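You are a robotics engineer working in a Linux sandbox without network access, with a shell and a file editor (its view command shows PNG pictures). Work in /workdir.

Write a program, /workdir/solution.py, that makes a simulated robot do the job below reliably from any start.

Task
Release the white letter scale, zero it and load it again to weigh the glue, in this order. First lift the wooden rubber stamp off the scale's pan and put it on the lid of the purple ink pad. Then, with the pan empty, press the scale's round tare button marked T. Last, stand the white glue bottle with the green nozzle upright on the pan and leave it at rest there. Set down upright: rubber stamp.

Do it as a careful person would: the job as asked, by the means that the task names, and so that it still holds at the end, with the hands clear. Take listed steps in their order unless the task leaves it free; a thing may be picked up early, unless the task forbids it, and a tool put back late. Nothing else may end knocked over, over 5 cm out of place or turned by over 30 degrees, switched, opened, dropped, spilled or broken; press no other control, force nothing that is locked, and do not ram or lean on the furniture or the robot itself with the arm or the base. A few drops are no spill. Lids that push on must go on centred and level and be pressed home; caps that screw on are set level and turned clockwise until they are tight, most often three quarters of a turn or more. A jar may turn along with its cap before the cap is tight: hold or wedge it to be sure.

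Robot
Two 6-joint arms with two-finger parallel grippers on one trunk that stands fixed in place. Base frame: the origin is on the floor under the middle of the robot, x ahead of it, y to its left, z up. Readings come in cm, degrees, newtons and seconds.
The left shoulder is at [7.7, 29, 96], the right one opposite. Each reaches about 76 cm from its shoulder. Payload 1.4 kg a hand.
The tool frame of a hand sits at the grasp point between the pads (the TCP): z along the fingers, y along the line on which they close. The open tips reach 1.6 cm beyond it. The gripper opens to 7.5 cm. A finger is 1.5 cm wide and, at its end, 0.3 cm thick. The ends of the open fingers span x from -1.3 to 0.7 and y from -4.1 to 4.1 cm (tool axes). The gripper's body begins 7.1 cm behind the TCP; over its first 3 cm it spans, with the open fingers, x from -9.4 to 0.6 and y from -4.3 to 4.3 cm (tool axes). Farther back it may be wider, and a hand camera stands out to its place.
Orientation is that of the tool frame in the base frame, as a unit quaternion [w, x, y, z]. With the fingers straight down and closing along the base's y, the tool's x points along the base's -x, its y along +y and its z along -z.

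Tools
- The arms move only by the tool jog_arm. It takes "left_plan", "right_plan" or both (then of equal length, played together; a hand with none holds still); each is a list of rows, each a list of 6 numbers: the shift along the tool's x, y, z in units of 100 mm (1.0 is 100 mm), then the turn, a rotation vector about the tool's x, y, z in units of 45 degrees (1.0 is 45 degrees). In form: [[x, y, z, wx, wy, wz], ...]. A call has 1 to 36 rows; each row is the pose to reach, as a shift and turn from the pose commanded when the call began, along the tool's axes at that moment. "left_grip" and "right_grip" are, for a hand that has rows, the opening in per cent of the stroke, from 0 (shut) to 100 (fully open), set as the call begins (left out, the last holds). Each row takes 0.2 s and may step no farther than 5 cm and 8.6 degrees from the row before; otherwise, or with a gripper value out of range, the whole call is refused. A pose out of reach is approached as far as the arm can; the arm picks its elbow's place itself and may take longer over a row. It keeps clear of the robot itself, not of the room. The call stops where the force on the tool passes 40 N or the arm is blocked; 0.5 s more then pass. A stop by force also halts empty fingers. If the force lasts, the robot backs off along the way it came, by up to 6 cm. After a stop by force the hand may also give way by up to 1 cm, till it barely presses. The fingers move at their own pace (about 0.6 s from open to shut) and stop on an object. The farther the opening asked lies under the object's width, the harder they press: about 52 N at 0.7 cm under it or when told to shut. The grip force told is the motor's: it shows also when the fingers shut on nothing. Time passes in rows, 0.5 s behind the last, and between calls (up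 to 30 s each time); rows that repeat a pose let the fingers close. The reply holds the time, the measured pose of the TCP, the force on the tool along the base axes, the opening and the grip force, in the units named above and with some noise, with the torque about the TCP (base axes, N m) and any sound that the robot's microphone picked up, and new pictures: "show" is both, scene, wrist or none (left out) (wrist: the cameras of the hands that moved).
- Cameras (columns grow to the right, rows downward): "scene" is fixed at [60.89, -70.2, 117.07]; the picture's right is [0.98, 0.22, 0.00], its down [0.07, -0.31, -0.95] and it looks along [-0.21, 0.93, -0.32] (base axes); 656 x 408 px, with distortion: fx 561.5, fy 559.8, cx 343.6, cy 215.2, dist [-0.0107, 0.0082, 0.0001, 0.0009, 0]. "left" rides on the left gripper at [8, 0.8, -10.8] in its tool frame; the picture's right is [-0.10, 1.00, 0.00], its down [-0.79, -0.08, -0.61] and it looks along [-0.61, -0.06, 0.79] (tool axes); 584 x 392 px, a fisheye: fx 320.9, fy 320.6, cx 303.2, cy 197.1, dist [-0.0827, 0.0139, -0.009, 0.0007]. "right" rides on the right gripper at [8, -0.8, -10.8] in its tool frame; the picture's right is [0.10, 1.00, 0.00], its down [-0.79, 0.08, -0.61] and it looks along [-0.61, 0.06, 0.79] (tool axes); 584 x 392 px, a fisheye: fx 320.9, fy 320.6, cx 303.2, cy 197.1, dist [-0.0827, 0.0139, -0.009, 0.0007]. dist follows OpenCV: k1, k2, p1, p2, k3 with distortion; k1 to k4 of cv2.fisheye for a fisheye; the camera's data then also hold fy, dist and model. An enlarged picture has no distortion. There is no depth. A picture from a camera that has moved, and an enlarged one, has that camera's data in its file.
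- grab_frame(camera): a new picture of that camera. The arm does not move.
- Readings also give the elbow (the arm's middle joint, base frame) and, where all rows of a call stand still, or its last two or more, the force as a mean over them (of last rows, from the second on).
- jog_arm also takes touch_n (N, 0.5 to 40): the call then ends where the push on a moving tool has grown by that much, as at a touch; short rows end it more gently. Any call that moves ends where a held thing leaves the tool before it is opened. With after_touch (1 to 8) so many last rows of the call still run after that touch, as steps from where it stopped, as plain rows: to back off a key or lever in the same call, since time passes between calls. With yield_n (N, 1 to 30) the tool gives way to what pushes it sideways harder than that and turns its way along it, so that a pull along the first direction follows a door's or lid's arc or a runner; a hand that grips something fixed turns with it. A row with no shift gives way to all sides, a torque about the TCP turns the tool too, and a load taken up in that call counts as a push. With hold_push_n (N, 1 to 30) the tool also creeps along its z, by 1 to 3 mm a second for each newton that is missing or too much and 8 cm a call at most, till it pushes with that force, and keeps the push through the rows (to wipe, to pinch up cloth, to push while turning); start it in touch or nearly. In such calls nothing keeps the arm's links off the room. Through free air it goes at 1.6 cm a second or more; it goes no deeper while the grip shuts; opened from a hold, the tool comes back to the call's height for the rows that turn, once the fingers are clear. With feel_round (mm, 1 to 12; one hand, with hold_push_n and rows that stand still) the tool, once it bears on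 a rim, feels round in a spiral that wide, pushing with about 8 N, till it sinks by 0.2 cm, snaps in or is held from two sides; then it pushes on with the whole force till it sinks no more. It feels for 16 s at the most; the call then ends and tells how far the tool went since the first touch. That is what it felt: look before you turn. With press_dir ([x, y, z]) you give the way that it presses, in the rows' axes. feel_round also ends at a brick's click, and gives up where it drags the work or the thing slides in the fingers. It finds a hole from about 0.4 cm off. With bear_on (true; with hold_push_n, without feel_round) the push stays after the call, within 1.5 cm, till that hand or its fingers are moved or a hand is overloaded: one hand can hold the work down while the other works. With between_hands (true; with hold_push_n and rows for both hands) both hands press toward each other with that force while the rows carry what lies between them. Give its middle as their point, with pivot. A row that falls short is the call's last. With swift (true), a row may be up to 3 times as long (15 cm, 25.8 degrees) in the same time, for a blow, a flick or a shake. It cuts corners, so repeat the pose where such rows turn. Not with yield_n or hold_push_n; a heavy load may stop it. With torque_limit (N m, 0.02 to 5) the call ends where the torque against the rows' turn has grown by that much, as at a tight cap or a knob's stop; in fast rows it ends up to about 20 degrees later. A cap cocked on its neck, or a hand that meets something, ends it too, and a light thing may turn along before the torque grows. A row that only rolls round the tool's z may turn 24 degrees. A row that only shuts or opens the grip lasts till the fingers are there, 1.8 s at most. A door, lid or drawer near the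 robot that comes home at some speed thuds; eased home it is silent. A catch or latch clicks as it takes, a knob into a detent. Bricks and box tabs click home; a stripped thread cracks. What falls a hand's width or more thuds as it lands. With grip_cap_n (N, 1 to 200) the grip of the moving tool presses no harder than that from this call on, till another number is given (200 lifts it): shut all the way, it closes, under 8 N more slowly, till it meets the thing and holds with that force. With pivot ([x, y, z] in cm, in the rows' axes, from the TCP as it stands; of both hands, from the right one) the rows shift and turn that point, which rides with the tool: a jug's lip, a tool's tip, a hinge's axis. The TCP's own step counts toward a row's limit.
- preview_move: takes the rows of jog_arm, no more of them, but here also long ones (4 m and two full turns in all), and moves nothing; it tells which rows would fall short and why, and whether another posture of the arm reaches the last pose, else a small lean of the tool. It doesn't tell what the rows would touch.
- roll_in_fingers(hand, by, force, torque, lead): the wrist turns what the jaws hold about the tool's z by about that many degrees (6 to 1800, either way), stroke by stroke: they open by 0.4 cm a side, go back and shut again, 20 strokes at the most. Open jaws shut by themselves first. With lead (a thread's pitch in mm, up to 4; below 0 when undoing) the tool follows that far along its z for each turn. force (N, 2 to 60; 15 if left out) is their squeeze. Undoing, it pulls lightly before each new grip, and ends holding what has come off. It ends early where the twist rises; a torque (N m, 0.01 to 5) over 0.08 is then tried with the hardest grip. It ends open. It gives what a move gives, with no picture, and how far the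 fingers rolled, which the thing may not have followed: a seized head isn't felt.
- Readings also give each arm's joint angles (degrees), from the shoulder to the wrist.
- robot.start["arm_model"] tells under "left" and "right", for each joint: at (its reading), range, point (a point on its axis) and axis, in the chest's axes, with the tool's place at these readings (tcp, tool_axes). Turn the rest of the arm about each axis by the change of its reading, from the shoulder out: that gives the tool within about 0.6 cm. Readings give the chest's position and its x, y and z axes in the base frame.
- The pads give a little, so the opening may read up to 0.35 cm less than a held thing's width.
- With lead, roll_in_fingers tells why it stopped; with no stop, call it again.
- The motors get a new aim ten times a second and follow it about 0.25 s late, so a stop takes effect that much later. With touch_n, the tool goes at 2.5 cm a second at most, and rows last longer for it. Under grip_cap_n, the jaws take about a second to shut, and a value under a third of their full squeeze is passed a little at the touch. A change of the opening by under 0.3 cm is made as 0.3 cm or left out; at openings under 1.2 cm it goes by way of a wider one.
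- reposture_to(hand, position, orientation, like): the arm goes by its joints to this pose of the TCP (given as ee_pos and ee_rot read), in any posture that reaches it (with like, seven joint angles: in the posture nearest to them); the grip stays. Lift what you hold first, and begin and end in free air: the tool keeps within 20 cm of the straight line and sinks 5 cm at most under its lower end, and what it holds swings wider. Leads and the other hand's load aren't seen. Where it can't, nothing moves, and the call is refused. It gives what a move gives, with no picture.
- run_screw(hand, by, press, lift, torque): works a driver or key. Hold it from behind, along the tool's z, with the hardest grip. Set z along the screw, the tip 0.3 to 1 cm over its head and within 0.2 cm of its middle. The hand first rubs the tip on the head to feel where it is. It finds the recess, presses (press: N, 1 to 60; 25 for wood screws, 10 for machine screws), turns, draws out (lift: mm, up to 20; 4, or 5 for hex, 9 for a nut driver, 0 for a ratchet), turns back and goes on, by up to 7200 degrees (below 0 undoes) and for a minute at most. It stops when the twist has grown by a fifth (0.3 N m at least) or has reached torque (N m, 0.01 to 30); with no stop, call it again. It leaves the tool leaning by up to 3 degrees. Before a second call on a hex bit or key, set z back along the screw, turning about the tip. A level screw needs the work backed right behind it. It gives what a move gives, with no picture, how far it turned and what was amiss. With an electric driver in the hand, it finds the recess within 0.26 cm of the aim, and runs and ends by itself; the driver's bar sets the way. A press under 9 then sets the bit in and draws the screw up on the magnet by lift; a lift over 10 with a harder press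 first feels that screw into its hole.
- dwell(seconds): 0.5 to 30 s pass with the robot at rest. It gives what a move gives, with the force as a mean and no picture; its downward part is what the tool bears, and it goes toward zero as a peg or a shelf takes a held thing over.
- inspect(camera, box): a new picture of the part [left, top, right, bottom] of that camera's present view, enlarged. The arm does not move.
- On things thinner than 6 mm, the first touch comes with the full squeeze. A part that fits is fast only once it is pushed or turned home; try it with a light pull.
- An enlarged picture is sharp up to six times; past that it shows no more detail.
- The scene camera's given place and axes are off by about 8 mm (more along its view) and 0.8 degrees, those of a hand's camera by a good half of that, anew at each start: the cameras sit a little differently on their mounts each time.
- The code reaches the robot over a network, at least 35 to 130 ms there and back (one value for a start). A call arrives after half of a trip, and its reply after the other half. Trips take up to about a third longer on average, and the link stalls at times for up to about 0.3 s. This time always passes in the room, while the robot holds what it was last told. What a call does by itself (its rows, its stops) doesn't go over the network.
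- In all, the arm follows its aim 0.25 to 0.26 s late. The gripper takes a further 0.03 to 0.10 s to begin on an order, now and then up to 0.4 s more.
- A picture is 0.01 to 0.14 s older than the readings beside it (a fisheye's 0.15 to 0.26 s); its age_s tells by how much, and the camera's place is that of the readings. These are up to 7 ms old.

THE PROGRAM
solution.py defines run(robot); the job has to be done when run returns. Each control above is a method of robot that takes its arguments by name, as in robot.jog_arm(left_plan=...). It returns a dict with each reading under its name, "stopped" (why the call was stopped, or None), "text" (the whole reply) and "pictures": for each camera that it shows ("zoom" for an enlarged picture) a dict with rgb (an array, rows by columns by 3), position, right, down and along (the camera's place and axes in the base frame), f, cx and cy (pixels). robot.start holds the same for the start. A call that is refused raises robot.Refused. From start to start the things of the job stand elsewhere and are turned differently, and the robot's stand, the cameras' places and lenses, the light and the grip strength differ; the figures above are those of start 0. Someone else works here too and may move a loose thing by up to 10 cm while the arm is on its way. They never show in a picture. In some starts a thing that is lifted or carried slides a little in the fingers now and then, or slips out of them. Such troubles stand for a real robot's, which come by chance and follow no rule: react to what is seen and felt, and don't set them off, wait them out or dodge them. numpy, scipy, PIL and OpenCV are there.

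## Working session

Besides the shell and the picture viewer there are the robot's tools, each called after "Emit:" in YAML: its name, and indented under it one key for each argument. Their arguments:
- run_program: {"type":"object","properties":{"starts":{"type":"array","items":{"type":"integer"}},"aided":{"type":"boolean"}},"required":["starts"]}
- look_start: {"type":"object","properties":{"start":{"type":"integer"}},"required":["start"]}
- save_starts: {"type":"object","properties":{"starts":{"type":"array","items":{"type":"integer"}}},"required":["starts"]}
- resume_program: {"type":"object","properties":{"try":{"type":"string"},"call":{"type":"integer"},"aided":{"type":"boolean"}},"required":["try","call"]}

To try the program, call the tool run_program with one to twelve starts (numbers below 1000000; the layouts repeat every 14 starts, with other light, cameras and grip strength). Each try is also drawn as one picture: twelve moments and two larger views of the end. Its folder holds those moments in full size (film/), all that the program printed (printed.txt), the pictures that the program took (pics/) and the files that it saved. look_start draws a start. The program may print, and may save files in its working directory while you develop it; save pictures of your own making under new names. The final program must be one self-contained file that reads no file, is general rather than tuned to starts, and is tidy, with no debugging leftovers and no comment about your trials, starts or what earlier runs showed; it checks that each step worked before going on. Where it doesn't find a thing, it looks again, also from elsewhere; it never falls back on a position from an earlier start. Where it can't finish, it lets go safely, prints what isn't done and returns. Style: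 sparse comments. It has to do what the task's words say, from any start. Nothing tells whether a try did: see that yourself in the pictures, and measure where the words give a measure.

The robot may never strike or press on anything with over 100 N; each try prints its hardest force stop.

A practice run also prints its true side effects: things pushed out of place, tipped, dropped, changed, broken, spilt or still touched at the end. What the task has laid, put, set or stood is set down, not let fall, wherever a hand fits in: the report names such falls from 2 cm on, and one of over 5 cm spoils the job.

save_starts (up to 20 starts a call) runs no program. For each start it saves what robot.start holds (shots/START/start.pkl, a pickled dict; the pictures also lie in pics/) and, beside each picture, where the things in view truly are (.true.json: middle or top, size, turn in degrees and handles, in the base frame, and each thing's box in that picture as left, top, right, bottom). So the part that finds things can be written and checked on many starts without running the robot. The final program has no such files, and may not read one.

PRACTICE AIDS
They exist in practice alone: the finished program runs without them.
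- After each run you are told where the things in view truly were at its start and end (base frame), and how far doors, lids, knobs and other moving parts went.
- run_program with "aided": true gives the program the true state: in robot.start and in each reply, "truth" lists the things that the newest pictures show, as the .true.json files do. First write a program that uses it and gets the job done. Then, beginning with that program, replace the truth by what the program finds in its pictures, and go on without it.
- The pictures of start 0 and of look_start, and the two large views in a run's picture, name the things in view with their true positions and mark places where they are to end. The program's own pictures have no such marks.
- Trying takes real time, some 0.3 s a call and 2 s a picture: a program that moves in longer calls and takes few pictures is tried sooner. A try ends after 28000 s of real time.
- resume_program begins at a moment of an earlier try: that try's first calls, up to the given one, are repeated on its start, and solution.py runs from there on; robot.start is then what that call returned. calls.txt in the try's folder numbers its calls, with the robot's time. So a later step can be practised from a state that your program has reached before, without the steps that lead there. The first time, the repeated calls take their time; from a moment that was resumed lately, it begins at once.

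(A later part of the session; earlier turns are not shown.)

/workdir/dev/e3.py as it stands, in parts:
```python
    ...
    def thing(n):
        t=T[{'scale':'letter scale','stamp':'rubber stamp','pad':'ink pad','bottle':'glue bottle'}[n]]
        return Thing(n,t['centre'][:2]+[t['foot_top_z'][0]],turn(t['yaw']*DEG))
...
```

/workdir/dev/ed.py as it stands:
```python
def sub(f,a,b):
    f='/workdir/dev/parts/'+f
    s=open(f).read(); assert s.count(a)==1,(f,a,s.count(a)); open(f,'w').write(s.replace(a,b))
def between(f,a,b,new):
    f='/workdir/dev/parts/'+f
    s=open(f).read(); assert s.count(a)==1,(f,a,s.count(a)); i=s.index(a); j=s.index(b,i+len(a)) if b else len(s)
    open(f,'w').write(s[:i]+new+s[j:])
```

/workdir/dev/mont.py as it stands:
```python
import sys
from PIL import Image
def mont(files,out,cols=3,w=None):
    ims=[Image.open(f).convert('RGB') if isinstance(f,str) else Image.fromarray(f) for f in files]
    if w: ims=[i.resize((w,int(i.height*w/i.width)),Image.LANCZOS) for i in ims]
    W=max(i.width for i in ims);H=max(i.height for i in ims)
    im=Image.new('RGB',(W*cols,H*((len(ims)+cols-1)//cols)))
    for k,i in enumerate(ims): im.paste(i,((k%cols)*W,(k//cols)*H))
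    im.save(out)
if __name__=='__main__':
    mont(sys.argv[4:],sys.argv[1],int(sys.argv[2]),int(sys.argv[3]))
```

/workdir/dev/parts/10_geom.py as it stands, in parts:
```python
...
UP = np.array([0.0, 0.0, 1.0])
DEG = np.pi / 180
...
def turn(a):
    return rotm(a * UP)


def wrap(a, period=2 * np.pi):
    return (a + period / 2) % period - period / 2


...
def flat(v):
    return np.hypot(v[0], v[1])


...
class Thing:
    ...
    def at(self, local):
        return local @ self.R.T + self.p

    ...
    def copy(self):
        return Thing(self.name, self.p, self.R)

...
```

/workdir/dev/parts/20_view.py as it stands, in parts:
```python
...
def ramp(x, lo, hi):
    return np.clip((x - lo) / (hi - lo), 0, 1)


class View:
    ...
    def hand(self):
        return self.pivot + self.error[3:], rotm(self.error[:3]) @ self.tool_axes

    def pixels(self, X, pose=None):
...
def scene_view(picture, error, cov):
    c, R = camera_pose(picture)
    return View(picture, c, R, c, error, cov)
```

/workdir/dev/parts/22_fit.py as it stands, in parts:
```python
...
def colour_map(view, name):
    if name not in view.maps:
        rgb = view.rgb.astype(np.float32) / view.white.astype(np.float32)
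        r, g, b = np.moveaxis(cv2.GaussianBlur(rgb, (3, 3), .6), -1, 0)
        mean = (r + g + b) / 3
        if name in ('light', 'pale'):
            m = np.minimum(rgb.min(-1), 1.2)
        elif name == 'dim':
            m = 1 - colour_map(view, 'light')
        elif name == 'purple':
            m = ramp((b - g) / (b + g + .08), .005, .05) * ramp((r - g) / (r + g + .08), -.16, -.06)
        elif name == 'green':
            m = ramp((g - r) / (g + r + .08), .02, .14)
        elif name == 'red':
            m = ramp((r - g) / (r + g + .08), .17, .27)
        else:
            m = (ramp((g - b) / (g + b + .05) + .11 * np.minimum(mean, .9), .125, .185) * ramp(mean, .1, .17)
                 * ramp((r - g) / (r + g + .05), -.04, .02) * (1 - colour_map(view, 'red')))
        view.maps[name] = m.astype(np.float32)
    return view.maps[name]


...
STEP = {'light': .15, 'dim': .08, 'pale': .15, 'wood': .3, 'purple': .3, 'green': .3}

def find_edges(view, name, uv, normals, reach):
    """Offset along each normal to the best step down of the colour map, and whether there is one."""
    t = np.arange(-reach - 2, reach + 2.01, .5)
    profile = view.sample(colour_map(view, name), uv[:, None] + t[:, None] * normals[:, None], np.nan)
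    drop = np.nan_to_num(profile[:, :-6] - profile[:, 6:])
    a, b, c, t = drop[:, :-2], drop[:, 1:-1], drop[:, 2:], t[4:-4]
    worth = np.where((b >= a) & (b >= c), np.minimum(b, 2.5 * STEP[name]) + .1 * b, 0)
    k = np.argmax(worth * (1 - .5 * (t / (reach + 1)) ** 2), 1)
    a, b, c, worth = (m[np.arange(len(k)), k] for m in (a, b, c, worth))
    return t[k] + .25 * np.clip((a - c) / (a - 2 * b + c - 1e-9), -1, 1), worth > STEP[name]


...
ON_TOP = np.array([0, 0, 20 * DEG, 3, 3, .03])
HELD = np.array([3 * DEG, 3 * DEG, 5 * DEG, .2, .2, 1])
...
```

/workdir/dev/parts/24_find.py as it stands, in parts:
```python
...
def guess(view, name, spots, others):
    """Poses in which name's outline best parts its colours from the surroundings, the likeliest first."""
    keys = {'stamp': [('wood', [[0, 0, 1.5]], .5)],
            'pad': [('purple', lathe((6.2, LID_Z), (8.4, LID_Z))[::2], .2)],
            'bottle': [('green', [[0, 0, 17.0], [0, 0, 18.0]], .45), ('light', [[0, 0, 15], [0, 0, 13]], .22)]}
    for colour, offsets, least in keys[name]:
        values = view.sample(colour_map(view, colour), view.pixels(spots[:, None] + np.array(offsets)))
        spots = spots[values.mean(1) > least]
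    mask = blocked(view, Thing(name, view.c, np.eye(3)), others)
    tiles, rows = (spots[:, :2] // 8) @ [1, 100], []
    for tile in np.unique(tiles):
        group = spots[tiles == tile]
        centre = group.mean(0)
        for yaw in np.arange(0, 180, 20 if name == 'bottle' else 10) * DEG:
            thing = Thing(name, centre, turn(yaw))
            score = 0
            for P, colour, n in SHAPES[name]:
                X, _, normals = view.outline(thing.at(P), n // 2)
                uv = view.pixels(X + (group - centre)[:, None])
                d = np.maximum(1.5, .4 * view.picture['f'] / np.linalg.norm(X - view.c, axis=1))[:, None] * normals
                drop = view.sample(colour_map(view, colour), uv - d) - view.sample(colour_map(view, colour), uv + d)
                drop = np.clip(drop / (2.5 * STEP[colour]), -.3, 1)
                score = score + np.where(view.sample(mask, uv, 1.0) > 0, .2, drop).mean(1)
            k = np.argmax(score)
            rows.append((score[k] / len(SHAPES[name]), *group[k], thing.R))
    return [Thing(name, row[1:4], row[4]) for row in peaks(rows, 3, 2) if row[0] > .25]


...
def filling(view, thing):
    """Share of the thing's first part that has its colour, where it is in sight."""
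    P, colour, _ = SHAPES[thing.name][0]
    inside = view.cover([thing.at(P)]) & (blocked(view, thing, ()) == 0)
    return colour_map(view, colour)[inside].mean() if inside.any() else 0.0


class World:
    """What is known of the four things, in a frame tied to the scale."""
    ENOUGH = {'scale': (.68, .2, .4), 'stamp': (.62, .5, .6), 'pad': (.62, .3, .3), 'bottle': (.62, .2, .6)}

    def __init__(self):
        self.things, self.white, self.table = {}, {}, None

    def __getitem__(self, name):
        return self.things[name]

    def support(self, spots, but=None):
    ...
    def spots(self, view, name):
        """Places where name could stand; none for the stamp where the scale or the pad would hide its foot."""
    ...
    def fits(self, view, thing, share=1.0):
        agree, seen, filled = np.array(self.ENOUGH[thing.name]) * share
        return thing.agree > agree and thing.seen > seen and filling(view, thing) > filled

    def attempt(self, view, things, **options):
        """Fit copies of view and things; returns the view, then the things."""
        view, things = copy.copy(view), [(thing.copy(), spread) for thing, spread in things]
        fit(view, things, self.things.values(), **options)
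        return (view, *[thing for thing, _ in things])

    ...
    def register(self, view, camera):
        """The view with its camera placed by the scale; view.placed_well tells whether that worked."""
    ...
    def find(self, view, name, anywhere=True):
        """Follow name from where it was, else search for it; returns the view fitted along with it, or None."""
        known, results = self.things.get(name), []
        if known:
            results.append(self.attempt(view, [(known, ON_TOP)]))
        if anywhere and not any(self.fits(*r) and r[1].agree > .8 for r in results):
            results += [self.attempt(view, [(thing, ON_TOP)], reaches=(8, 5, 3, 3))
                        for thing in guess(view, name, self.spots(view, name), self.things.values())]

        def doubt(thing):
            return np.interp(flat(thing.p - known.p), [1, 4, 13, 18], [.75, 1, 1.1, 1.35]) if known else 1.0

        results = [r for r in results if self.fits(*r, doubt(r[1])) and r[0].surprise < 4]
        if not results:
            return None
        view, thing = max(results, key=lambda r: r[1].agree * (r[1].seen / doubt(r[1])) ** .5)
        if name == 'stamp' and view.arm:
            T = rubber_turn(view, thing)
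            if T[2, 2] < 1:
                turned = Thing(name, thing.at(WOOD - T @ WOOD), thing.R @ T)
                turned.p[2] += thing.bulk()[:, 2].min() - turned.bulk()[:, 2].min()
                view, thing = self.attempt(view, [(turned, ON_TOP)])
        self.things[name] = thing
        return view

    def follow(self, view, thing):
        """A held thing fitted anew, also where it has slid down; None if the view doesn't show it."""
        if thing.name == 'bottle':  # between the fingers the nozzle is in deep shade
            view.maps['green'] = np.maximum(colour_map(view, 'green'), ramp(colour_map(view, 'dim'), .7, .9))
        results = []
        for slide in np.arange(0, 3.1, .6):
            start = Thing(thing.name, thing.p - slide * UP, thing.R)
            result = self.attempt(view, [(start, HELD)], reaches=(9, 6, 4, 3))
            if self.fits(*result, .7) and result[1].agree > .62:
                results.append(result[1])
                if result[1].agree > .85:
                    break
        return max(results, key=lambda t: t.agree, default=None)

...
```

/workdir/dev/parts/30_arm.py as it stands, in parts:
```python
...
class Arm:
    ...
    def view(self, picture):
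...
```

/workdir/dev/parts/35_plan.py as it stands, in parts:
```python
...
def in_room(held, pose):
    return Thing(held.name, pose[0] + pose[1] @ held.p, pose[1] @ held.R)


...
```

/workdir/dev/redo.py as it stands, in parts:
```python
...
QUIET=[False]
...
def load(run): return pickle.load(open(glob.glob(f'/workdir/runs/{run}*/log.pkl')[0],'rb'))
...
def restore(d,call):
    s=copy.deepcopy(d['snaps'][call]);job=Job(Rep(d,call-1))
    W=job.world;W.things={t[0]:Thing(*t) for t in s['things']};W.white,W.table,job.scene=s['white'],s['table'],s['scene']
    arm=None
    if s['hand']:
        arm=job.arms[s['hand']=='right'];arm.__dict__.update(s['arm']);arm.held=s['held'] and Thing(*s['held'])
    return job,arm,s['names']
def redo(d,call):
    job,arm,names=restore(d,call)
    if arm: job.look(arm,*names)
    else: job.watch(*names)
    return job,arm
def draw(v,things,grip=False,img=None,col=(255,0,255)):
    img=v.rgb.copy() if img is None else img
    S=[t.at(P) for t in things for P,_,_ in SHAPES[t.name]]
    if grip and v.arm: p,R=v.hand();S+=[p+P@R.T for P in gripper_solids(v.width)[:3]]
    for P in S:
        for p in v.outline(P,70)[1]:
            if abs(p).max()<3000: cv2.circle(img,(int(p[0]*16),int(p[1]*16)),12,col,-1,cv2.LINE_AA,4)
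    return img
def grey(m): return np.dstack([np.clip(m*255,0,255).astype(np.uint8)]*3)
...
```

```bash
cd /workdir; sed -n '1,200p' runs/009_start17/notes.txt | awk '/plan bottle/{exit} 1' | cut -c1-150 | grep -v "down\|tips\|held \|press\|rubber" | head -70; grep -B2 "held unseen" runs/009_start23/notes.txt | head -8; cd dev; cat > v3.py <<'E'
from redo import *
out=[]
d=load('009_start17')
job,arm,names=restore(d,172);W=job.world;k=W['bottle'].copy()
pic=d['log'][171][2]['pictures']['scene']
v=W.register(scene_view(pic,*job.scene),'scene')
gs=guess(v,'bottle',W.spots(v,'bottle'),W.things.values())
for g in [k]+gs:
    v2,t=W.attempt(v,[(g,ON_TOP)],reaches=(8,5,3,3) if g is not k else (12,8,5,3,3));print('  ',g.p,t.p,round(t.yaw/DEG),t.agree,t.seen,t.parts,filling(v2,t),v2.surprise)
    out.append(draw(v2,[t,W['scale']])[100:,100:500])
mont(out,'a.png',4,440)
d=load('009_start23')
cs=[int(l[1:].split('|')[0]) for l in open('../runs/009_start23/notes.txt') if 'unseen' in l]
out=[]
for c in cs[::5]:
    job,arm=redo(d,c);W=job.world;v=job.view
    t0=in_room(arm.held,v.hand())
    v2,t=W.attempt(v,[(t0,HELD)],reaches=(9,6,4,3))
    print(c,t.name,t.p-t0.p,t.agree,t.seen,t.parts,filling(v2,t))
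    out+=[draw(v2,[t]),grey(colour_map(v,'wood' if t.name=='stamp' else 'green'))]
mont(out,'b.png',4,440)
E
python v3.py
```

```text
[1|0] look scene ok1 bottle=[62.7  3.7 76. ] y147 a0.97 s0.65 pad=[41.3 22.7 76. ] y139 a0.93 s1.00 stamp=[52.5 -5.8 77.8] y132 a0.96 s1.00
[2|0] look scene ok1 stamp=[52.6 -5.9 77.8] y132 a0.96 s1.00
[2|0] plan stamp 1.78 left 2.40 -10.35 38.00
[6|7] look left ok1 e2.1
[9|8] look left ok1 e1.9
[12|12] look left ok1 stamp=[52.6 -6.4 77.8] y134 a0.77 s1.00 e1.8
[15|15] look left ok1 stamp=[52.6 -6.5 77.8] y133 a0.89 s1.00 e1.8
[17|17] look left ok1 stamp=[52.6 -6.6 77.8] y132 a1.00 s1.00 e1.8
[22|22] closed 2.30 [-0.08 -0.06 -0.02] lag -0.59 [-0.5 -0.1  1.7]
[22|22] carry [-11.33  29.37   1.3 ] lag -0.59 [-0.5 -0.1  1.7] 2.30 
[24|23] look left ok1 pad=NONE e1.8
[24|23] carry [-11.16  29.36   1.21] lag 0.45 [ 3.2 -2.6 -2.2] 2.30 
[26|25] look left ok1 pad=NONE e1.8
[26|25] carry [-10.79  29.12   1.16] lag 1.43 [-0.2  0.4 -2.9] 2.30 
[28|26] look left ok1 pad=NONE e1.8
[28|26] carry [-11.01  29.27  -0.6 ] lag 0.74 [ 6.1 -4.1 -1.3] 2.30 
[30|28] look left ok1 pad=NONE e1.8
[30|28] carry [-9.13 25.39  0.02] lag 0.84 [-1.2  0.3 -1.1] 2.30 
[32|30] look left ok1 pad=NONE e2.0
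[32|30] carry [-7.7  21.39 -0.03] lag 0.84 [ 4.2 -2.9 -2.4] 2.30 
[34|32] look left ok1 pad=NONE e2.0
[34|32] carry [-6.14 17.1  -0.36] lag 0.57 [ 5.9 -2.9 -2.1] 2.30 
[36|34] look left ok1 pad=NONE e2.0
[36|34] carry [-4.64 12.94 -0.06] lag 0.56 [ 5.7 -1.6 -1.2] 2.30 
[38|37] look left ok1 pad=[41.4 21.2 76. ] y140 a0.89 s0.53 e2.0
[38|37] carry [-2.98  7.01 -0.17] lag 0.48 [ 0.5 -1.6 -2.3] 2.30 
[40|39] look left ok1 pad=[41.5 21.1 76. ] y140 a0.95 s0.70 e1.9
[40|39] carry [-1.15  2.83 -0.01] lag 0.48 [ 3.8 -0.8 -2. ] 2.30 
[42|41] look left ok1 pad=[41.5 21.1 76. ] y140 a0.92 s0.82 e1.8
[42|41] carry [-0.39 -0.02 -0.31] lag 0.26 [ 2.9 -1.3 -1.3] 2.30 
[43|41] look scene ok0 pad=[41.2 22.7 76. ] y139 a0.91 s0.83
[45|43] look left ok0 pad=[41.5 21.1 76. ] y140 a0.89 s0.81 e1.9
[45|43] carry [-0.2  -0.13 -0.22] lag 0.10 [-4.8 -1.3 -0.5] 2.30 
[46|43] look scene ok0 pad=[41.2 22.8 76. ] y139 a0.92 s0.82
[48|46] look left ok0 pad=[41.5 21.  76. ] y140 a0.91 s0.81 e1.9
[48|46] carry [-0.12 -0.14 -0.21] lag -0.07 [-3.5 -0.3  0.5] 2.30 
[49|46] look scene ok0 pad=[41.3 22.8 76. ] y139 a0.90 s0.83
[51|49] look left ok1 pad=[41.5 21.1 76. ] y140 a0.92 s0.81 e1.9
[51|49] carry [-0.12 -0.15 -0.02] lag -0.09 [-4.7 -0.1  0.2] 2.30 
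[52|49] look scene ok0 pad=[41.3 22.8 76. ] y139 a0.85 s0.81
[54|51] look left ok1 pad=[41.5 21.  76. ] y140 a0.89 s0.78 e1.8
[54|51] carry [-0.22 -0.28 -0.06] lag -0.14 [-0.2  1.3 -0.5] 2.30 
[55|51] look scene ok0 pad=[41.2 22.8 76. ] y139 a0.92 s0.81
[57|54] look left ok0 pad=[41.5 21.2 76. ] y140 a0.89 s0.81 e1.8
[57|54] carry [-0.18 -0.12 -0.06] lag -0.19 [-2.9  0.   0.8] 2.30 
[58|54] look scene ok0 pad=[41.3 22.7 76. ] y139 a0.92 s0.81
[60|56] look left ok0 pad=[41.5 21.2 76. ] y140 a0.90 s0.81 e1.8
[60|56] carry [-0.2  -0.12 -0.06] lag -0.24 [-3.5 -0.6  2.5] 2.30 
[61|56] look scene ok0 pad=[41.3 22.7 76. ] y139 a0.91 s0.81
[63|59] look left ok0 pad=[41.5 21.2 76. ] y140 a0.88 s0.79 e1.8
[63|59] carry [-0.16 -0.13  0.07] lag -0.15 [-2.9 -0.5  1.3] 2.30 
[64|59] look scene ok0 pad=[41.3 22.7 76. ] y139 a0.91 s0.80
[66|62] look left ok1 pad=[41.5 21.2 76. ] y140 a0.86 s0.79 e1.8
[66|62] carry [-0.14 -0.17  0.13] lag -0.05 [ 0.6 -1.  -0.2] 2.30 
[67|62] look scene ok0 pad=[41.3 22.7 76. ] y139 a0.92 s0.80
[69|64] look left ok0 pad=[41.5 21.2 76. ] y140 a0.87 s0.80 e1.8
[69|64] carry [-0.22 -0.15  0.08] lag 0.03 [ 0.1 -0.8 -0.1] 2.30 
[70|64] look scene ok0 pad=[41.3 22.7 76. ] y139 a0.90 s0.80
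[72|67] look left ok1 pad=[41.5 21.2 76. ] y140 a0.84 s0.80 e1.8
[72|67] carry [-0.21 -0.16  0.08] lag 0.11 [ 0.3  0.1 -0.2] 2.30 
[73|67] look scene ok0 pad=[41.3 22.7 76. ] y139 a0.90 s0.80
[75|69] look left ok1 pad=[41.5 21.1 76. ] y140 a0.90 s0.80 e1.8
[75|69] carry [-0.24 -0.21  0.09] lag 0.17 [ 2.1  0.  -1.4] 2.30 
[76|69] look scene ok0 pad=[41.3 22.8 76. ] y138 a0.90 s0.80
[78|72] look left ok1 pad=[41.5 21.1 76. ] y140 a0.92 s0.79 e1.8
[78|72] carry [-0.2  -0.23  0.09] lag 0.26 [ 1.9 -0.6 -0.9] 2.30 
[79|72] look scene ok0 pad=[41.3 22.7 76. ] y140 a0.84 s0.79
[81|74] look left ok0 pad=[41.5 21.2 76. ] y140 a0.88 s0.80 e1.8
[81|74] carry [-0.21 -0.16  0.08] lag 0.32 [ 2.3 -0.2 -1.2] 2.30 
[82|74] look scene ok0 pad=[41.2 22.8 76. ] y139 a0.93 s0.79
[20|22] carry [-1.73 16.66  1.31] lag -0.57 [-7.3 -2.6  2.2] 2.30 
[22|23] look right ok1 pad=NONE e3.2
[22|23] held unseen
[22|23] carry [-1.45 16.74  1.21] lag 0.40 [ 3.5  1.4 -2.8] 2.30 
[24|24] look right ok1 pad=NONE e3.2
[24|24] held unseen
[24|24] carry [-1.25 16.78  0.93] lag 1.18 [10.9  2.5 -2.7] 2.30 
[26|26] look right ok1 pad=NONE e3.2
   [50.34 -1.5  77.76] [49.19 -1.45 77.76] 159 0.5 0.4 [0.5  0.03] 0.58773404 0.022367196111326027
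   [ 50.6  -13.2   75.96] [ 50.69 -13.52  75.96] 118 0.9130434782608695 0.41818181818181815 [0.97 0.04] 0.73233926 0.08490503228469855
   [ 51.2  -15.6   75.96] [ 50.88 -14.93  75.96] 99 0.8214285714285714 0.509090909090909 [0.95 0.11] 0.72701955 0.20665943477212592
   [48.8  -0.6  77.76] [48.78 -1.34 77.76] 102 0.4791666666666667 0.43636363636363634 [0.5  0.04] 0.5793806 0.03168390995649811
look right ok1 pad=NONE e3.2
22 stamp [0.02 0.05 0.03] 1.0 0.32857142857142857 [0.33] 0.9508304
look right ok1 pad=[60.  14.4 77. ] y45 a0.49 s1.00 e3.1
32 stamp [0.01 0.04 0.03] 1.0 0.3142857142857143 [0.31] 0.961493
look right ok1 pad=[58.6 14.2 77. ] y47 a0.52 s0.91 e2.7
42 stamp [0.03 0.05 0.02] 1.0 0.32857142857142857 [0.33] 0.95556706
```

View /workdir/dev/a.png

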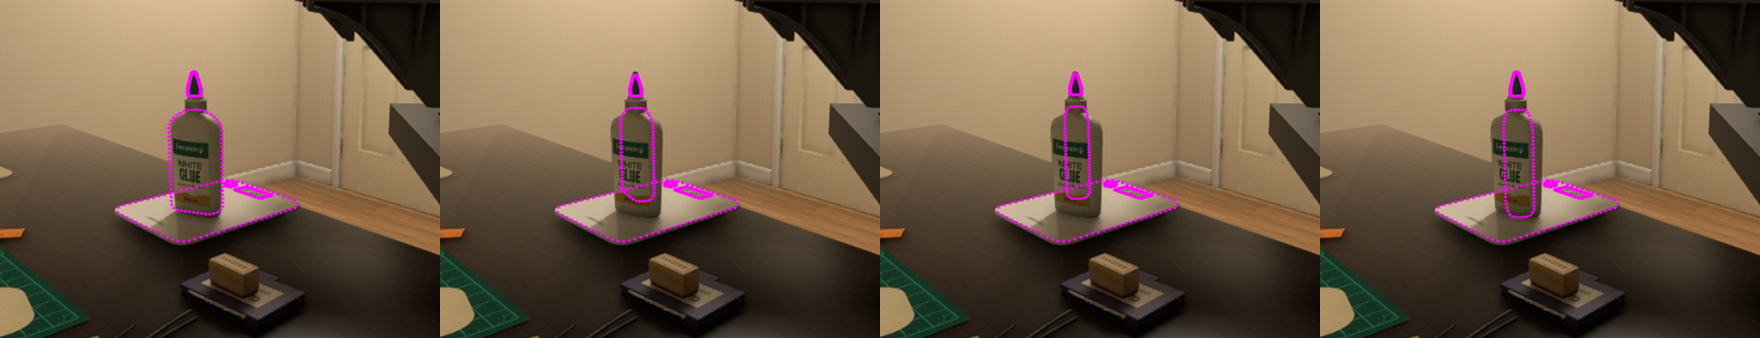

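View /workdir/dev/b.png

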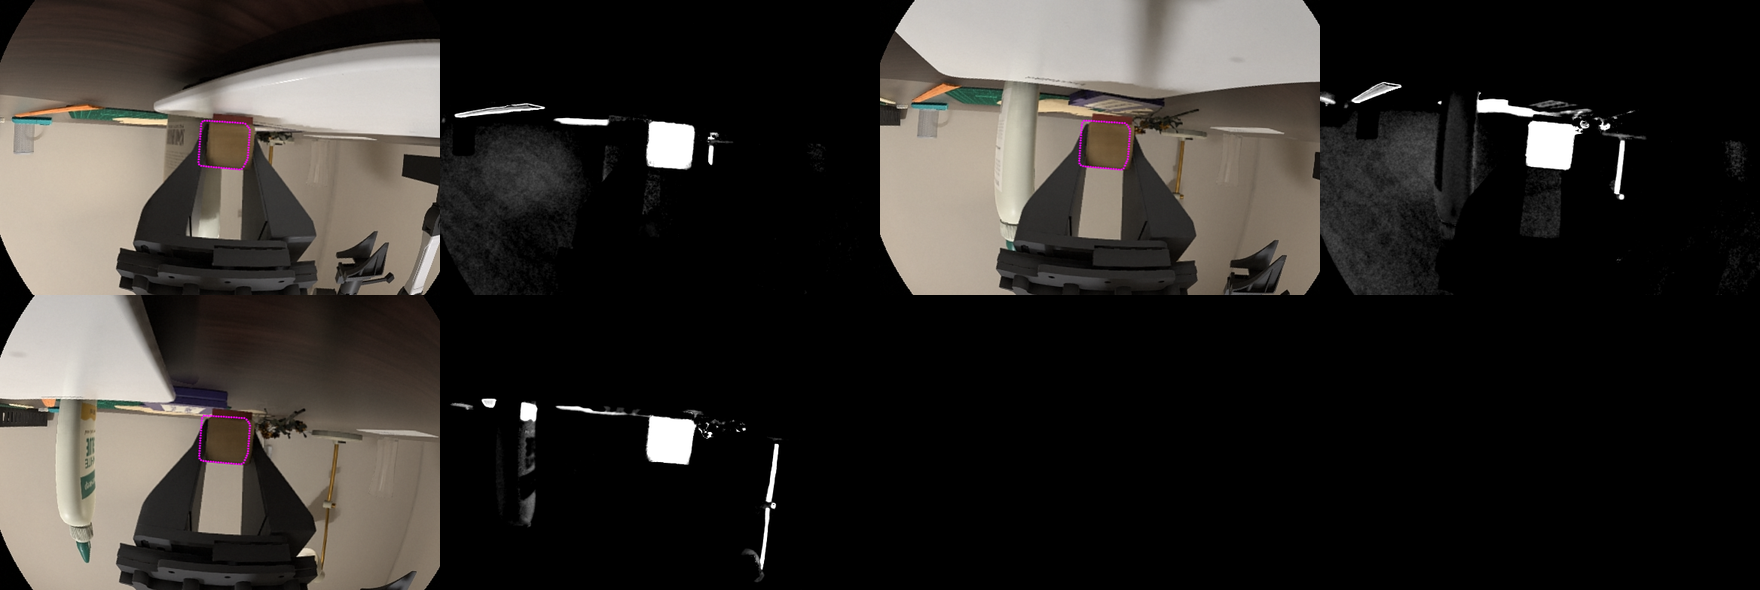

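```bash
cd /workdir/dev; python - <<'E'
from ed import *
sub('22_fit.py',"    drop = np.nan_to_num(profile[:, :-6] - profile[:, 6:])\n","    drop = step_down(name, np.nan_to_num(profile[:, :-6] - profile[:, 6:]))\n")
sub('22_fit.py',"def find_edges(",'''def step_down(name, difference):
    """The bottle may be lighter or darker than what lies behind it."""
    return np.abs(difference) if name == 'pale' else difference


def find_edges(''')
sub('24_find.py',"drop = np.clip(drop / (2.5 * STEP[colour]), -.3, 1)","drop = np.clip(step_down(colour, drop) / (2.5 * STEP[colour]), -.3, 1)")
sub('24_find.py',"'bottle': (.62, .2, .6)","'bottle': (.62, .4, .55)")
sub('24_find.py',"if self.fits(*result, .7) and result[1].agree > .62:","if self.fits(*result, .5) and result[1].agree > .7:")
sub('24_find.py',"""        self.things[name] = thing
        return view
""","""        if known and known.upright and thing.upright and flat(thing.p - known.p) < 3:
            distrust = 1 - ramp(thing.agree, .45, .75) if view.arm else 1
            thing.p = thing.p + distrust * (known.p - thing.p)
            thing.R = turn(distrust * wrap(known.yaw - thing.yaw, np.pi)) @ thing.R
        self.things[name] = thing
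        return view
""")
E
cat t8.py; cat > v4.py <<'E'
from redo import *
import re
only=sys.argv[1].split(',')
for run in sys.argv[2:]:
    d=load(run);old={l.split('|')[0][1:]:l.strip() for l in open(glob.glob(f'/workdir/runs/{run}*/notes.txt')[0]) if '] look' in l}
    for c,s in d['snaps'].items():
        if not set(s['names'])&set(only): continue
        QUIET[0]=True
        job,arm=redo(d,c);W=job.world
        o=old.get(str(c),old.get(str(c+1),old.get(str(c+2),'')))
        for n in set(s['names'])&set(only):
            m=re.search(n+r'=\[([^\]]*)\] y(\S+) a(\S+) s(\S+)',o)
            was=m and np.array(m[1].split(),float)
            if (n in job.seen)!=bool(m) or m and (np.linalg.norm(was-W[n].p)>.7 or W[n].agree<float(m[3])-.15):
                print(run,c,s['hand'],m and m[0],'->',f'{W[n].p.round(1)} y{W[n].yaw / DEG:.0f} a{W[n].agree:.2f} s{W[n].seen:.2f}' if n in job.seen else 'NONE')
E
export OMP_NUM_THREADS=1; (python v4.py bottle 009_start17 009_start16 009_start18 008_start6 > /tmp/a.txt &  python v4.py bottle 009_start19 009_start21 009_start23 008_start9 008_start4 > /tmp/b.txt; wait); cat /tmp/a.txt /tmp/b.txt
```

```text
from off import *
import os
out=[]
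for s in (map(int,sys.argv[1:]) if sys.argv[1:] else sorted(map(int,os.listdir('../shots')))):
    d=pickle.load(open(f'../shots/{s}/start.pkl','rb'));T=shot_truth(s);W=World();t0=time.time()
    v=W.register(scene_view(d['pictures']['scene']),'scene');line=[]
    if not v.placed_well: print(s,'NO SCALE');out.append(v.rgb);continue
    S=W['scale'];line.append(f"{(S.p-T['scale'].p).round(1)} {np.degrees(wrap(S.yaw-T['scale'].yaw)):.0f} a{S.agree:.2f}");bad=False
    for n in('bottle','pad','stamp'):
        if not W.find(v,n): line.append(n+' MISSING');bad=True;continue
        e=np.linalg.norm(S.local(W[n].p)-T['scale'].local(T[n].p));a=np.degrees(wrap(W[n].yaw-S.yaw-T[n].yaw+T['scale'].yaw,np.pi))
        line.append(f"{n} {e:.1f} {a:.0f} a{W[n].agree:.2f}");bad|=e>1.5
    print(s,*line,f'{time.time()-t0:.1f}s','BAD'*int(bad),sep=' | ')
    if bad: out.append(draw(v,W.things.values()))
if out: mont(out[:6],'a.png',3,520)
009_start17 172 None bottle=[ 50.7 -13.5  76. ] y118 a0.91 s0.42 -> [ 50.6 -12.5  76. ] y4 a0.84 s0.82
009_start17 199 left bottle=[52.9 -0.9 77.8] y5 a0.97 s0.26 -> NONE
009_start17 200 left bottle=[52.8 -0.9 77.8] y5 a0.97 s0.26 -> [50.  -0.6 77.8] y160 a0.80 s0.40
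009_start18 124 None bottle=[56.9 -7.4 78.5] y138 a0.58 s0.48 -> [58.4 -7.8 78.5] y139 a0.64 s0.75
009_start21 116 None bottle=[56.  -0.3 78.1] y170 a0.87 s0.42 -> [56.9  0.5 78.1] y162 a0.76 s0.85
009_start23 82 right bottle=[66.3  5.6 77. ] y31 a1.00 s0.35 -> [67.  6. 77.] y33 a0.94 s0.49
009_start23 85 right bottle=[66.   5.4 77. ] y32 a0.88 s0.29 -> [66.8  5.8 77. ] y33 a0.81 s0.47
008_start4 100 left None -> [70.2  3.6 75.1] y136 a0.84 s0.39
008_start4 113 left None -> [70.   3.6 75.1] y137 a0.85 s0.37
008_start4 127 left None -> [70.1  3.6 75.1] y136 a0.86 s0.39
008_start4 140 left None -> [70.   3.4 75.1] y136 a0.86 s0.38
008_start4 152 left None -> [70.2  3.7 75.1] y136 a0.83 s0.38
008_start4 166 left None -> [69.9  3.5 75.1] y137 a0.82 s0.41
008_start4 179 left None -> [70.1  3.7 75.1] y136 a0.86 s0.38
008_start4 192 left None -> [69.7  3.8 75.1] y138 a0.85 s0.37
```

```bash
cd /workdir/dev; cat > v3.py <<'E'
from redo import *
out=[]
for run,call in (('009_start17',172),('009_start18',124)):
  d=load(run)
  job,arm,names=restore(d,call);W=job.world;k=W['bottle'].copy()
  pic=d['log'][call-1][2]['pictures']['scene']
  v=W.register(scene_view(pic,*job.scene),'scene');print(v.c)
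  u,w=v.pixels(k.at(10*UP)).astype(int)
  crop=lambda im:cv2.resize(im[max(w-125,0):w+115,u-70:u+70],None,fx=3,fy=3,interpolation=cv2.INTER_CUBIC)
  gs=guess(v,'bottle',W.spots(v,'bottle'),W.things.values())
  out+=[crop(v.rgb),crop(grey(colour_map(v,'green')))]
  for i,g in enumerate([k]+gs):
    v2,t=W.attempt(v,[(g,ON_TOP)],reaches=(8,5,3,3) if g is not k else (12,8,5,3,3));print('  ',g.p,t.p,round(t.yaw/DEG),t.agree,t.seen,t.parts,filling(v2,t),v2.surprise)
    if i<3: out.append(crop(draw(v2,[t])))
mont(out,'a.png',5,330)
E
python v3.py
```

```text
[ 37.18  82.07 106.64]
   [50.34 -1.5  77.76] [48.99 -0.84 77.76] 151 0.648936170212766 0.8545454545454545 [0.5  0.59] 0.5778615 0.08554613997012703
   [48.8   0.   77.76] [48.87 -0.01 77.76] 149 0.6630434782608695 0.8363636363636363 [0.42 0.63] 0.5680255 0.059872518557697256
   [ 50.6  -13.2   75.96] [ 50.55 -12.53  75.96] 4 0.8444444444444444 0.8181818181818182 [0.97 0.53] 0.7129392 0.09470165336438079
   [49.4  -4.2  77.76] [49.29 -3.88 77.76] 36 0.5294117647058824 0.7727272727272727 [0.3  0.47] 0.5589933 0.16008011473557598
[ 73.17  61.64 122.16]
   [58.45 -7.79 78.54] [56.92 -7.43 78.54] 127 0.6172839506172839 0.7363636363636363 [0.53 0.41] 0.62730896 0.08241751159296526
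   [57.2  -6.6  78.54] [56.95 -7.33 78.54] 125 0.6385542168674698 0.7545454545454545 [0.53 0.46] 0.6427925 0.022755134099377922
   [60.8  10.2  78.34] [61.05 10.34 78.34] 100 0.3013698630136986 0.6636363636363637 [0.03 0.3 ] 0.39298987 0.04719113392293992
   [62.    8.4  78.34] [61.9   8.03 78.34] 164 0.22580645161290322 0.5636363636363636 [0.12 0.13] 0.4433374 0.08996652640416408
```

View /workdir/dev/a.png

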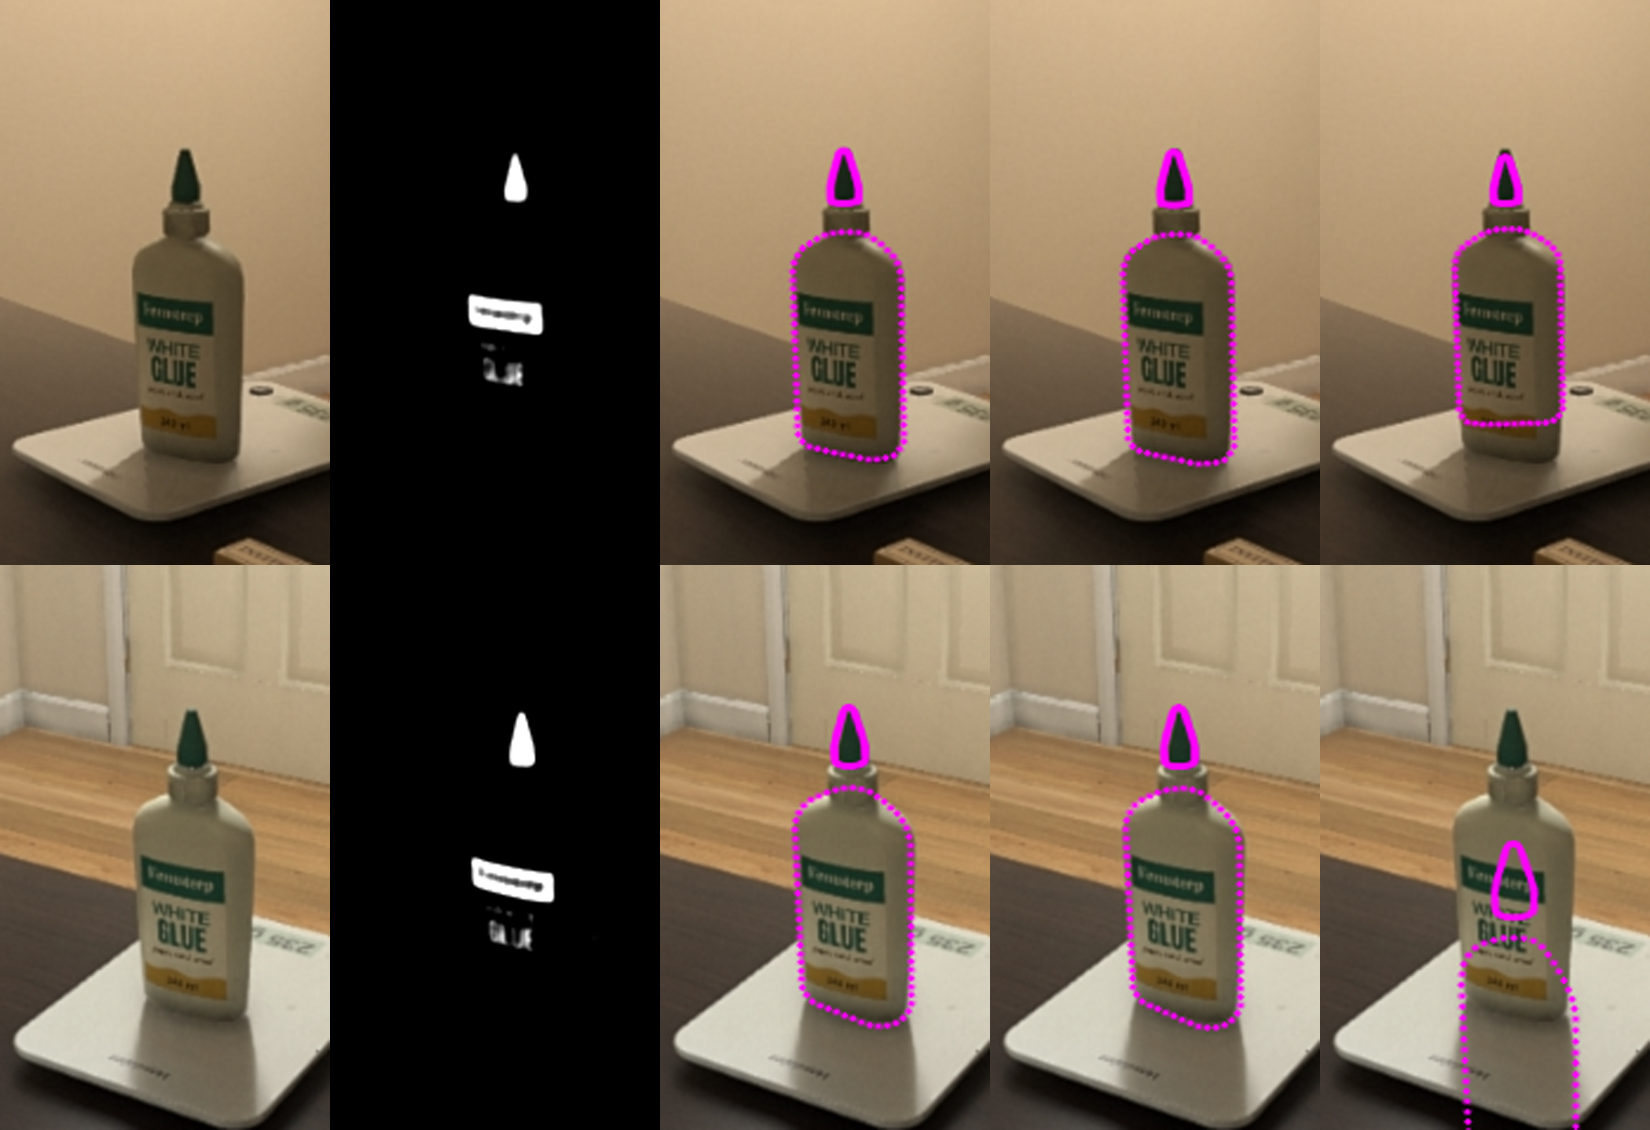

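```bash
cd /workdir/dev; python - <<'E'
from ed import *
sub('22_fit.py',"""            m = ramp((g - r) / (g + r + .08), .02, .14)
""","""            m, near = ramp((g - r) / (g + r + .08), .02, .14), np.ones((5, 5), np.uint8)
            high, low = cv2.dilate(mean, near), cv2.erode(mean, near)
            m = np.maximum(m, cv2.dilate(m, near) * (high - mean) / (high - low + .1))  # a light ground eats the rim
""")
E
export OMP_NUM_THREADS=1; python v3.py; (python v4.py bottle 009_start17 009_start16 009_start18 008_start6 009_start19 009_start21 009_start23 008_start9 > /tmp/a.txt &  python t8.py > /tmp/b.txt; wait); cat /tmp/a.txt /tmp/b.txt
```

```text
[ 37.18  82.07 106.64]
   [50.34 -1.5  77.76] [48.9  -0.66 77.76] 150 0.8913043478260869 0.8363636363636363 [1.  0.6] 0.79486555 0.05604453646755904
   [48.8   0.6  77.76] [48.82 -0.07 77.76] 147 0.9230769230769231 0.8272727272727273 [0.97 0.64] 0.7981733 0.20784405962998845
   [ 50.6  -13.2   75.96] [ 50.51 -12.21  75.96] 6 0.8636363636363636 0.8 [0.93 0.56] 0.86852473 0.20845215559168045
   [49.4  -4.2  77.76] [49.31 -3.8  77.76] 37 0.7411764705882353 0.7727272727272727 [0.7 0.5] 0.76012033 0.22313042762356802
[ 73.17  61.64 122.16]
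   [58.45 -7.79 78.54] [56.84 -7.23 78.54] 130 0.7647058823529411 0.7727272727272727 [0.97 0.37] 0.76782244 0.1389457153955305
   [57.2  -6.6  78.54] [56.86 -7.13 78.54] 126 0.8674698795180723 0.7545454545454545 [1.   0.46] 0.76818794 0.15299748444572206
   [60.2  10.2  78.34] [60.52 10.31 78.34] 84 0.32786885245901637 0.5545454545454546 [0.17 0.19] 0.4340228 0.024868546911343267
   [62.    8.4  78.34] [61.83  7.88 78.34] 165 0.24193548387096775 0.5636363636363636 [0.15 0.13] 0.45799404 0.08394512202322847
009_start17 172 None bottle=[ 50.7 -13.5  76. ] y118 a0.91 s0.42 -> [50.3 -1.5 77.8] y158 a0.89 s0.84
009_start17 199 left bottle=[52.9 -0.9 77.8] y5 a0.97 s0.26 -> NONE
009_start17 200 left bottle=[52.8 -0.9 77.8] y5 a0.97 s0.26 -> [55.8 -1.1 77.8] y20 a0.79 s0.38
009_start16 117 None bottle=[52.7 -3.7 76.5] y74 a0.95 s0.70 -> [52.8 -3.9 76.5] y69 a0.71 s0.82
009_start18 85 left bottle=[71.3  4.3 76.7] y135 a0.86 s0.38 -> [70.6  4.7 76.7] y139 a0.79 s0.38
009_start18 124 None bottle=[56.9 -7.4 78.5] y138 a0.58 s0.48 -> [58.4 -7.8 78.5] y139 a0.87 s0.75
008_start6 124 right bottle=[70.   1.3 77.1] y19 a0.68 s0.48 -> [70.8  1.6 77. ] y23 a0.79 s0.43
009_start19 1 None bottle=[61.4 14.5 75.2] y43 a0.77 s0.86 -> NONE
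009_start19 129 None bottle=[49.9 -0.1 77. ] y32 a0.96 s0.66 -> [50.3  0.1 77. ] y33 a0.74 s0.82
009_start21 75 left bottle=[70.9 11.  76.3] y159 a0.89 s0.35 -> [70.3 11.3 76.3] y157 a0.91 s0.32
009_start21 116 None bottle=[56.  -0.3 78.1] y170 a0.87 s0.42 -> [56.9  0.5 78.1] y162 a0.83 s0.85
009_start23 1 None bottle=[65.8  5.3 77. ] y32 a0.85 s0.85 -> [65.2  5.4 77. ] y32 a0.65 s0.92
009_start23 76 None bottle=[65.6  5.5 77. ] y31 a0.92 s0.95 -> [65.8  5.3 77. ] y32 a0.70 s0.99
009_start23 79 right bottle=[66.9  6.1 77. ] y34 a0.84 s0.81 -> [66.3  5.7 77. ] y33 a0.78 s0.90
009_start23 82 right bottle=[66.3  5.6 77. ] y31 a1.00 s0.35 -> [67.  6. 77.] y32 a0.85 s0.50
009_start23 85 right bottle=[66.   5.4 77. ] y32 a0.88 s0.29 -> [66.7  5.8 77. ] y32 a0.81 s0.48
009_start23 121 None bottle=[54.5 -3.1 78.8] y31 a0.92 s0.70 -> [55.1 -2.9 78.8] y30 a0.72 s0.89
008_start9 1 None bottle=[63.6  6.4 75.7] y33 a0.74 s0.86 -> NONE
0 | [0.1 0.7 0.5] 1 a0.95 | bottle 0.5 8 a0.68 | pad 0.3 -1 a0.99 | stamp 0.2 1 a0.91 | 1.6s | 
1 | [ 0.5  1.  -0.9] -0 a0.97 | bottle 0.2 -0 a0.74 | pad 0.2 -1 a0.92 | stamp 0.0 -0 a0.90 | 1.6s | 
2 | [0.9 0.3 0.7] 0 a0.77 | bottle 0.1 -6 a0.82 | pad 0.1 -0 a0.94 | stamp 0.1 2 a0.99 | 1.6s | 
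3 | [ 1.6 -1.8  0. ] -0 a0.91 | bottle 0.2 -2 a0.88 | pad 1.3 0 a0.95 | stamp 0.3 -1 a1.00 | 1.6s | 
4 | [-0.4  0.  -1. ] 0 a0.93 | bottle 0.5 28 a0.84 | pad 0.3 -0 a0.92 | stamp 0.1 -1 a0.83 | 1.6s | 
5 | [ 1.1 -2.1  0.6] -1 a0.87 | bottle 0.3 3 a0.90 | pad 1.5 1 a0.85 | stamp 0.3 -1 a0.97 | 1.6s | BAD
6 | [ 3.1 -1.9  1. ] 0 a0.87 | bottle 0.2 -4 a0.89 | pad 1.5 1 a0.93 | stamp 0.2 -2 a0.90 | 1.6s | 
7 | [ 1.3 -1.8  0. ] 0 a0.99 | bottle 0.6 -10 a0.66 | pad 0.3 -0 a0.99 | stamp 0.1 -1 a1.00 | 1.5s | 
8 | [-0.2  0.7 -1.3] 0 a0.93 | bottle 0.7 -15 a0.76 | pad 0.3 -0 a0.96 | stamp 0.2 8 a0.63 | 1.6s | 
9 | [-1.   0.9 -0.3] -0 a0.93 | bottle MISSING | pad 0.2 -1 a0.63 | stamp 0.2 0 a1.00 | 1.5s | BAD
10 | [ 0.4  0.3 -0.9] -0 a0.97 | bottle 0.1 -10 a0.83 | pad 0.6 -3 a0.97 | stamp 0.1 2 a0.99 | 1.6s | 
11 | [-0.2 -3.8 -2. ] -0 a0.91 | bottle 1.4 2 a0.80 | pad 1.2 2 a0.62 | stamp 0.5 -2 a0.94 | 1.7s | 
12 | [ 0.   1.4 -0.2] -0 a0.77 | bottle MISSING | pad 0.1 -1 a0.92 | stamp 0.1 -4 a1.00 | 1.8s | BAD
13 | [-0.2 -0.6 -0.2] 0 a0.93 | bottle 0.6 -8 a0.80 | pad 0.2 1 a0.87 | stamp 0.3 -2 a0.87 | 1.8s | 
14 | [-0.1 -0.2  0.1] -0 a0.91 | bottle 0.9 8 a0.78 | pad 0.6 0 a0.90 | stamp 0.4 -1 a0.96 | 1.6s | 
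15 | [ 0.  -0.3 -0.3] 1 a0.96 | bottle 1.2 -3 a0.81 | pad 0.4 -2 a0.86 | stamp 0.5 2 a0.99 | 1.8s | 
16 | [-1.1  0.2 -1.4] 0 a0.92 | bottle 0.9 0 a0.75 | pad 0.7 -0 a1.00 | stamp 0.4 0 a0.98 | 1.7s | 
17 | [-0.4 -2.  -0.1] -1 a0.88 | bottle 0.4 -7 a0.90 | pad 1.7 -1 a0.93 | stamp 0.7 -0 a0.99 | 1.6s | BAD
18 | [0.4 0.6 0.8] -1 a0.88 | bottle 0.4 -7 a0.72 | pad MISSING | stamp 0.2 -4 a0.73 | 1.8s | BAD
19 | [-0.5 -0.8 -0.8] 1 a0.98 | bottle MISSING | pad 0.4 -0 a1.00 | stamp 0.2 -1 a1.00 | 1.4s | BAD
```

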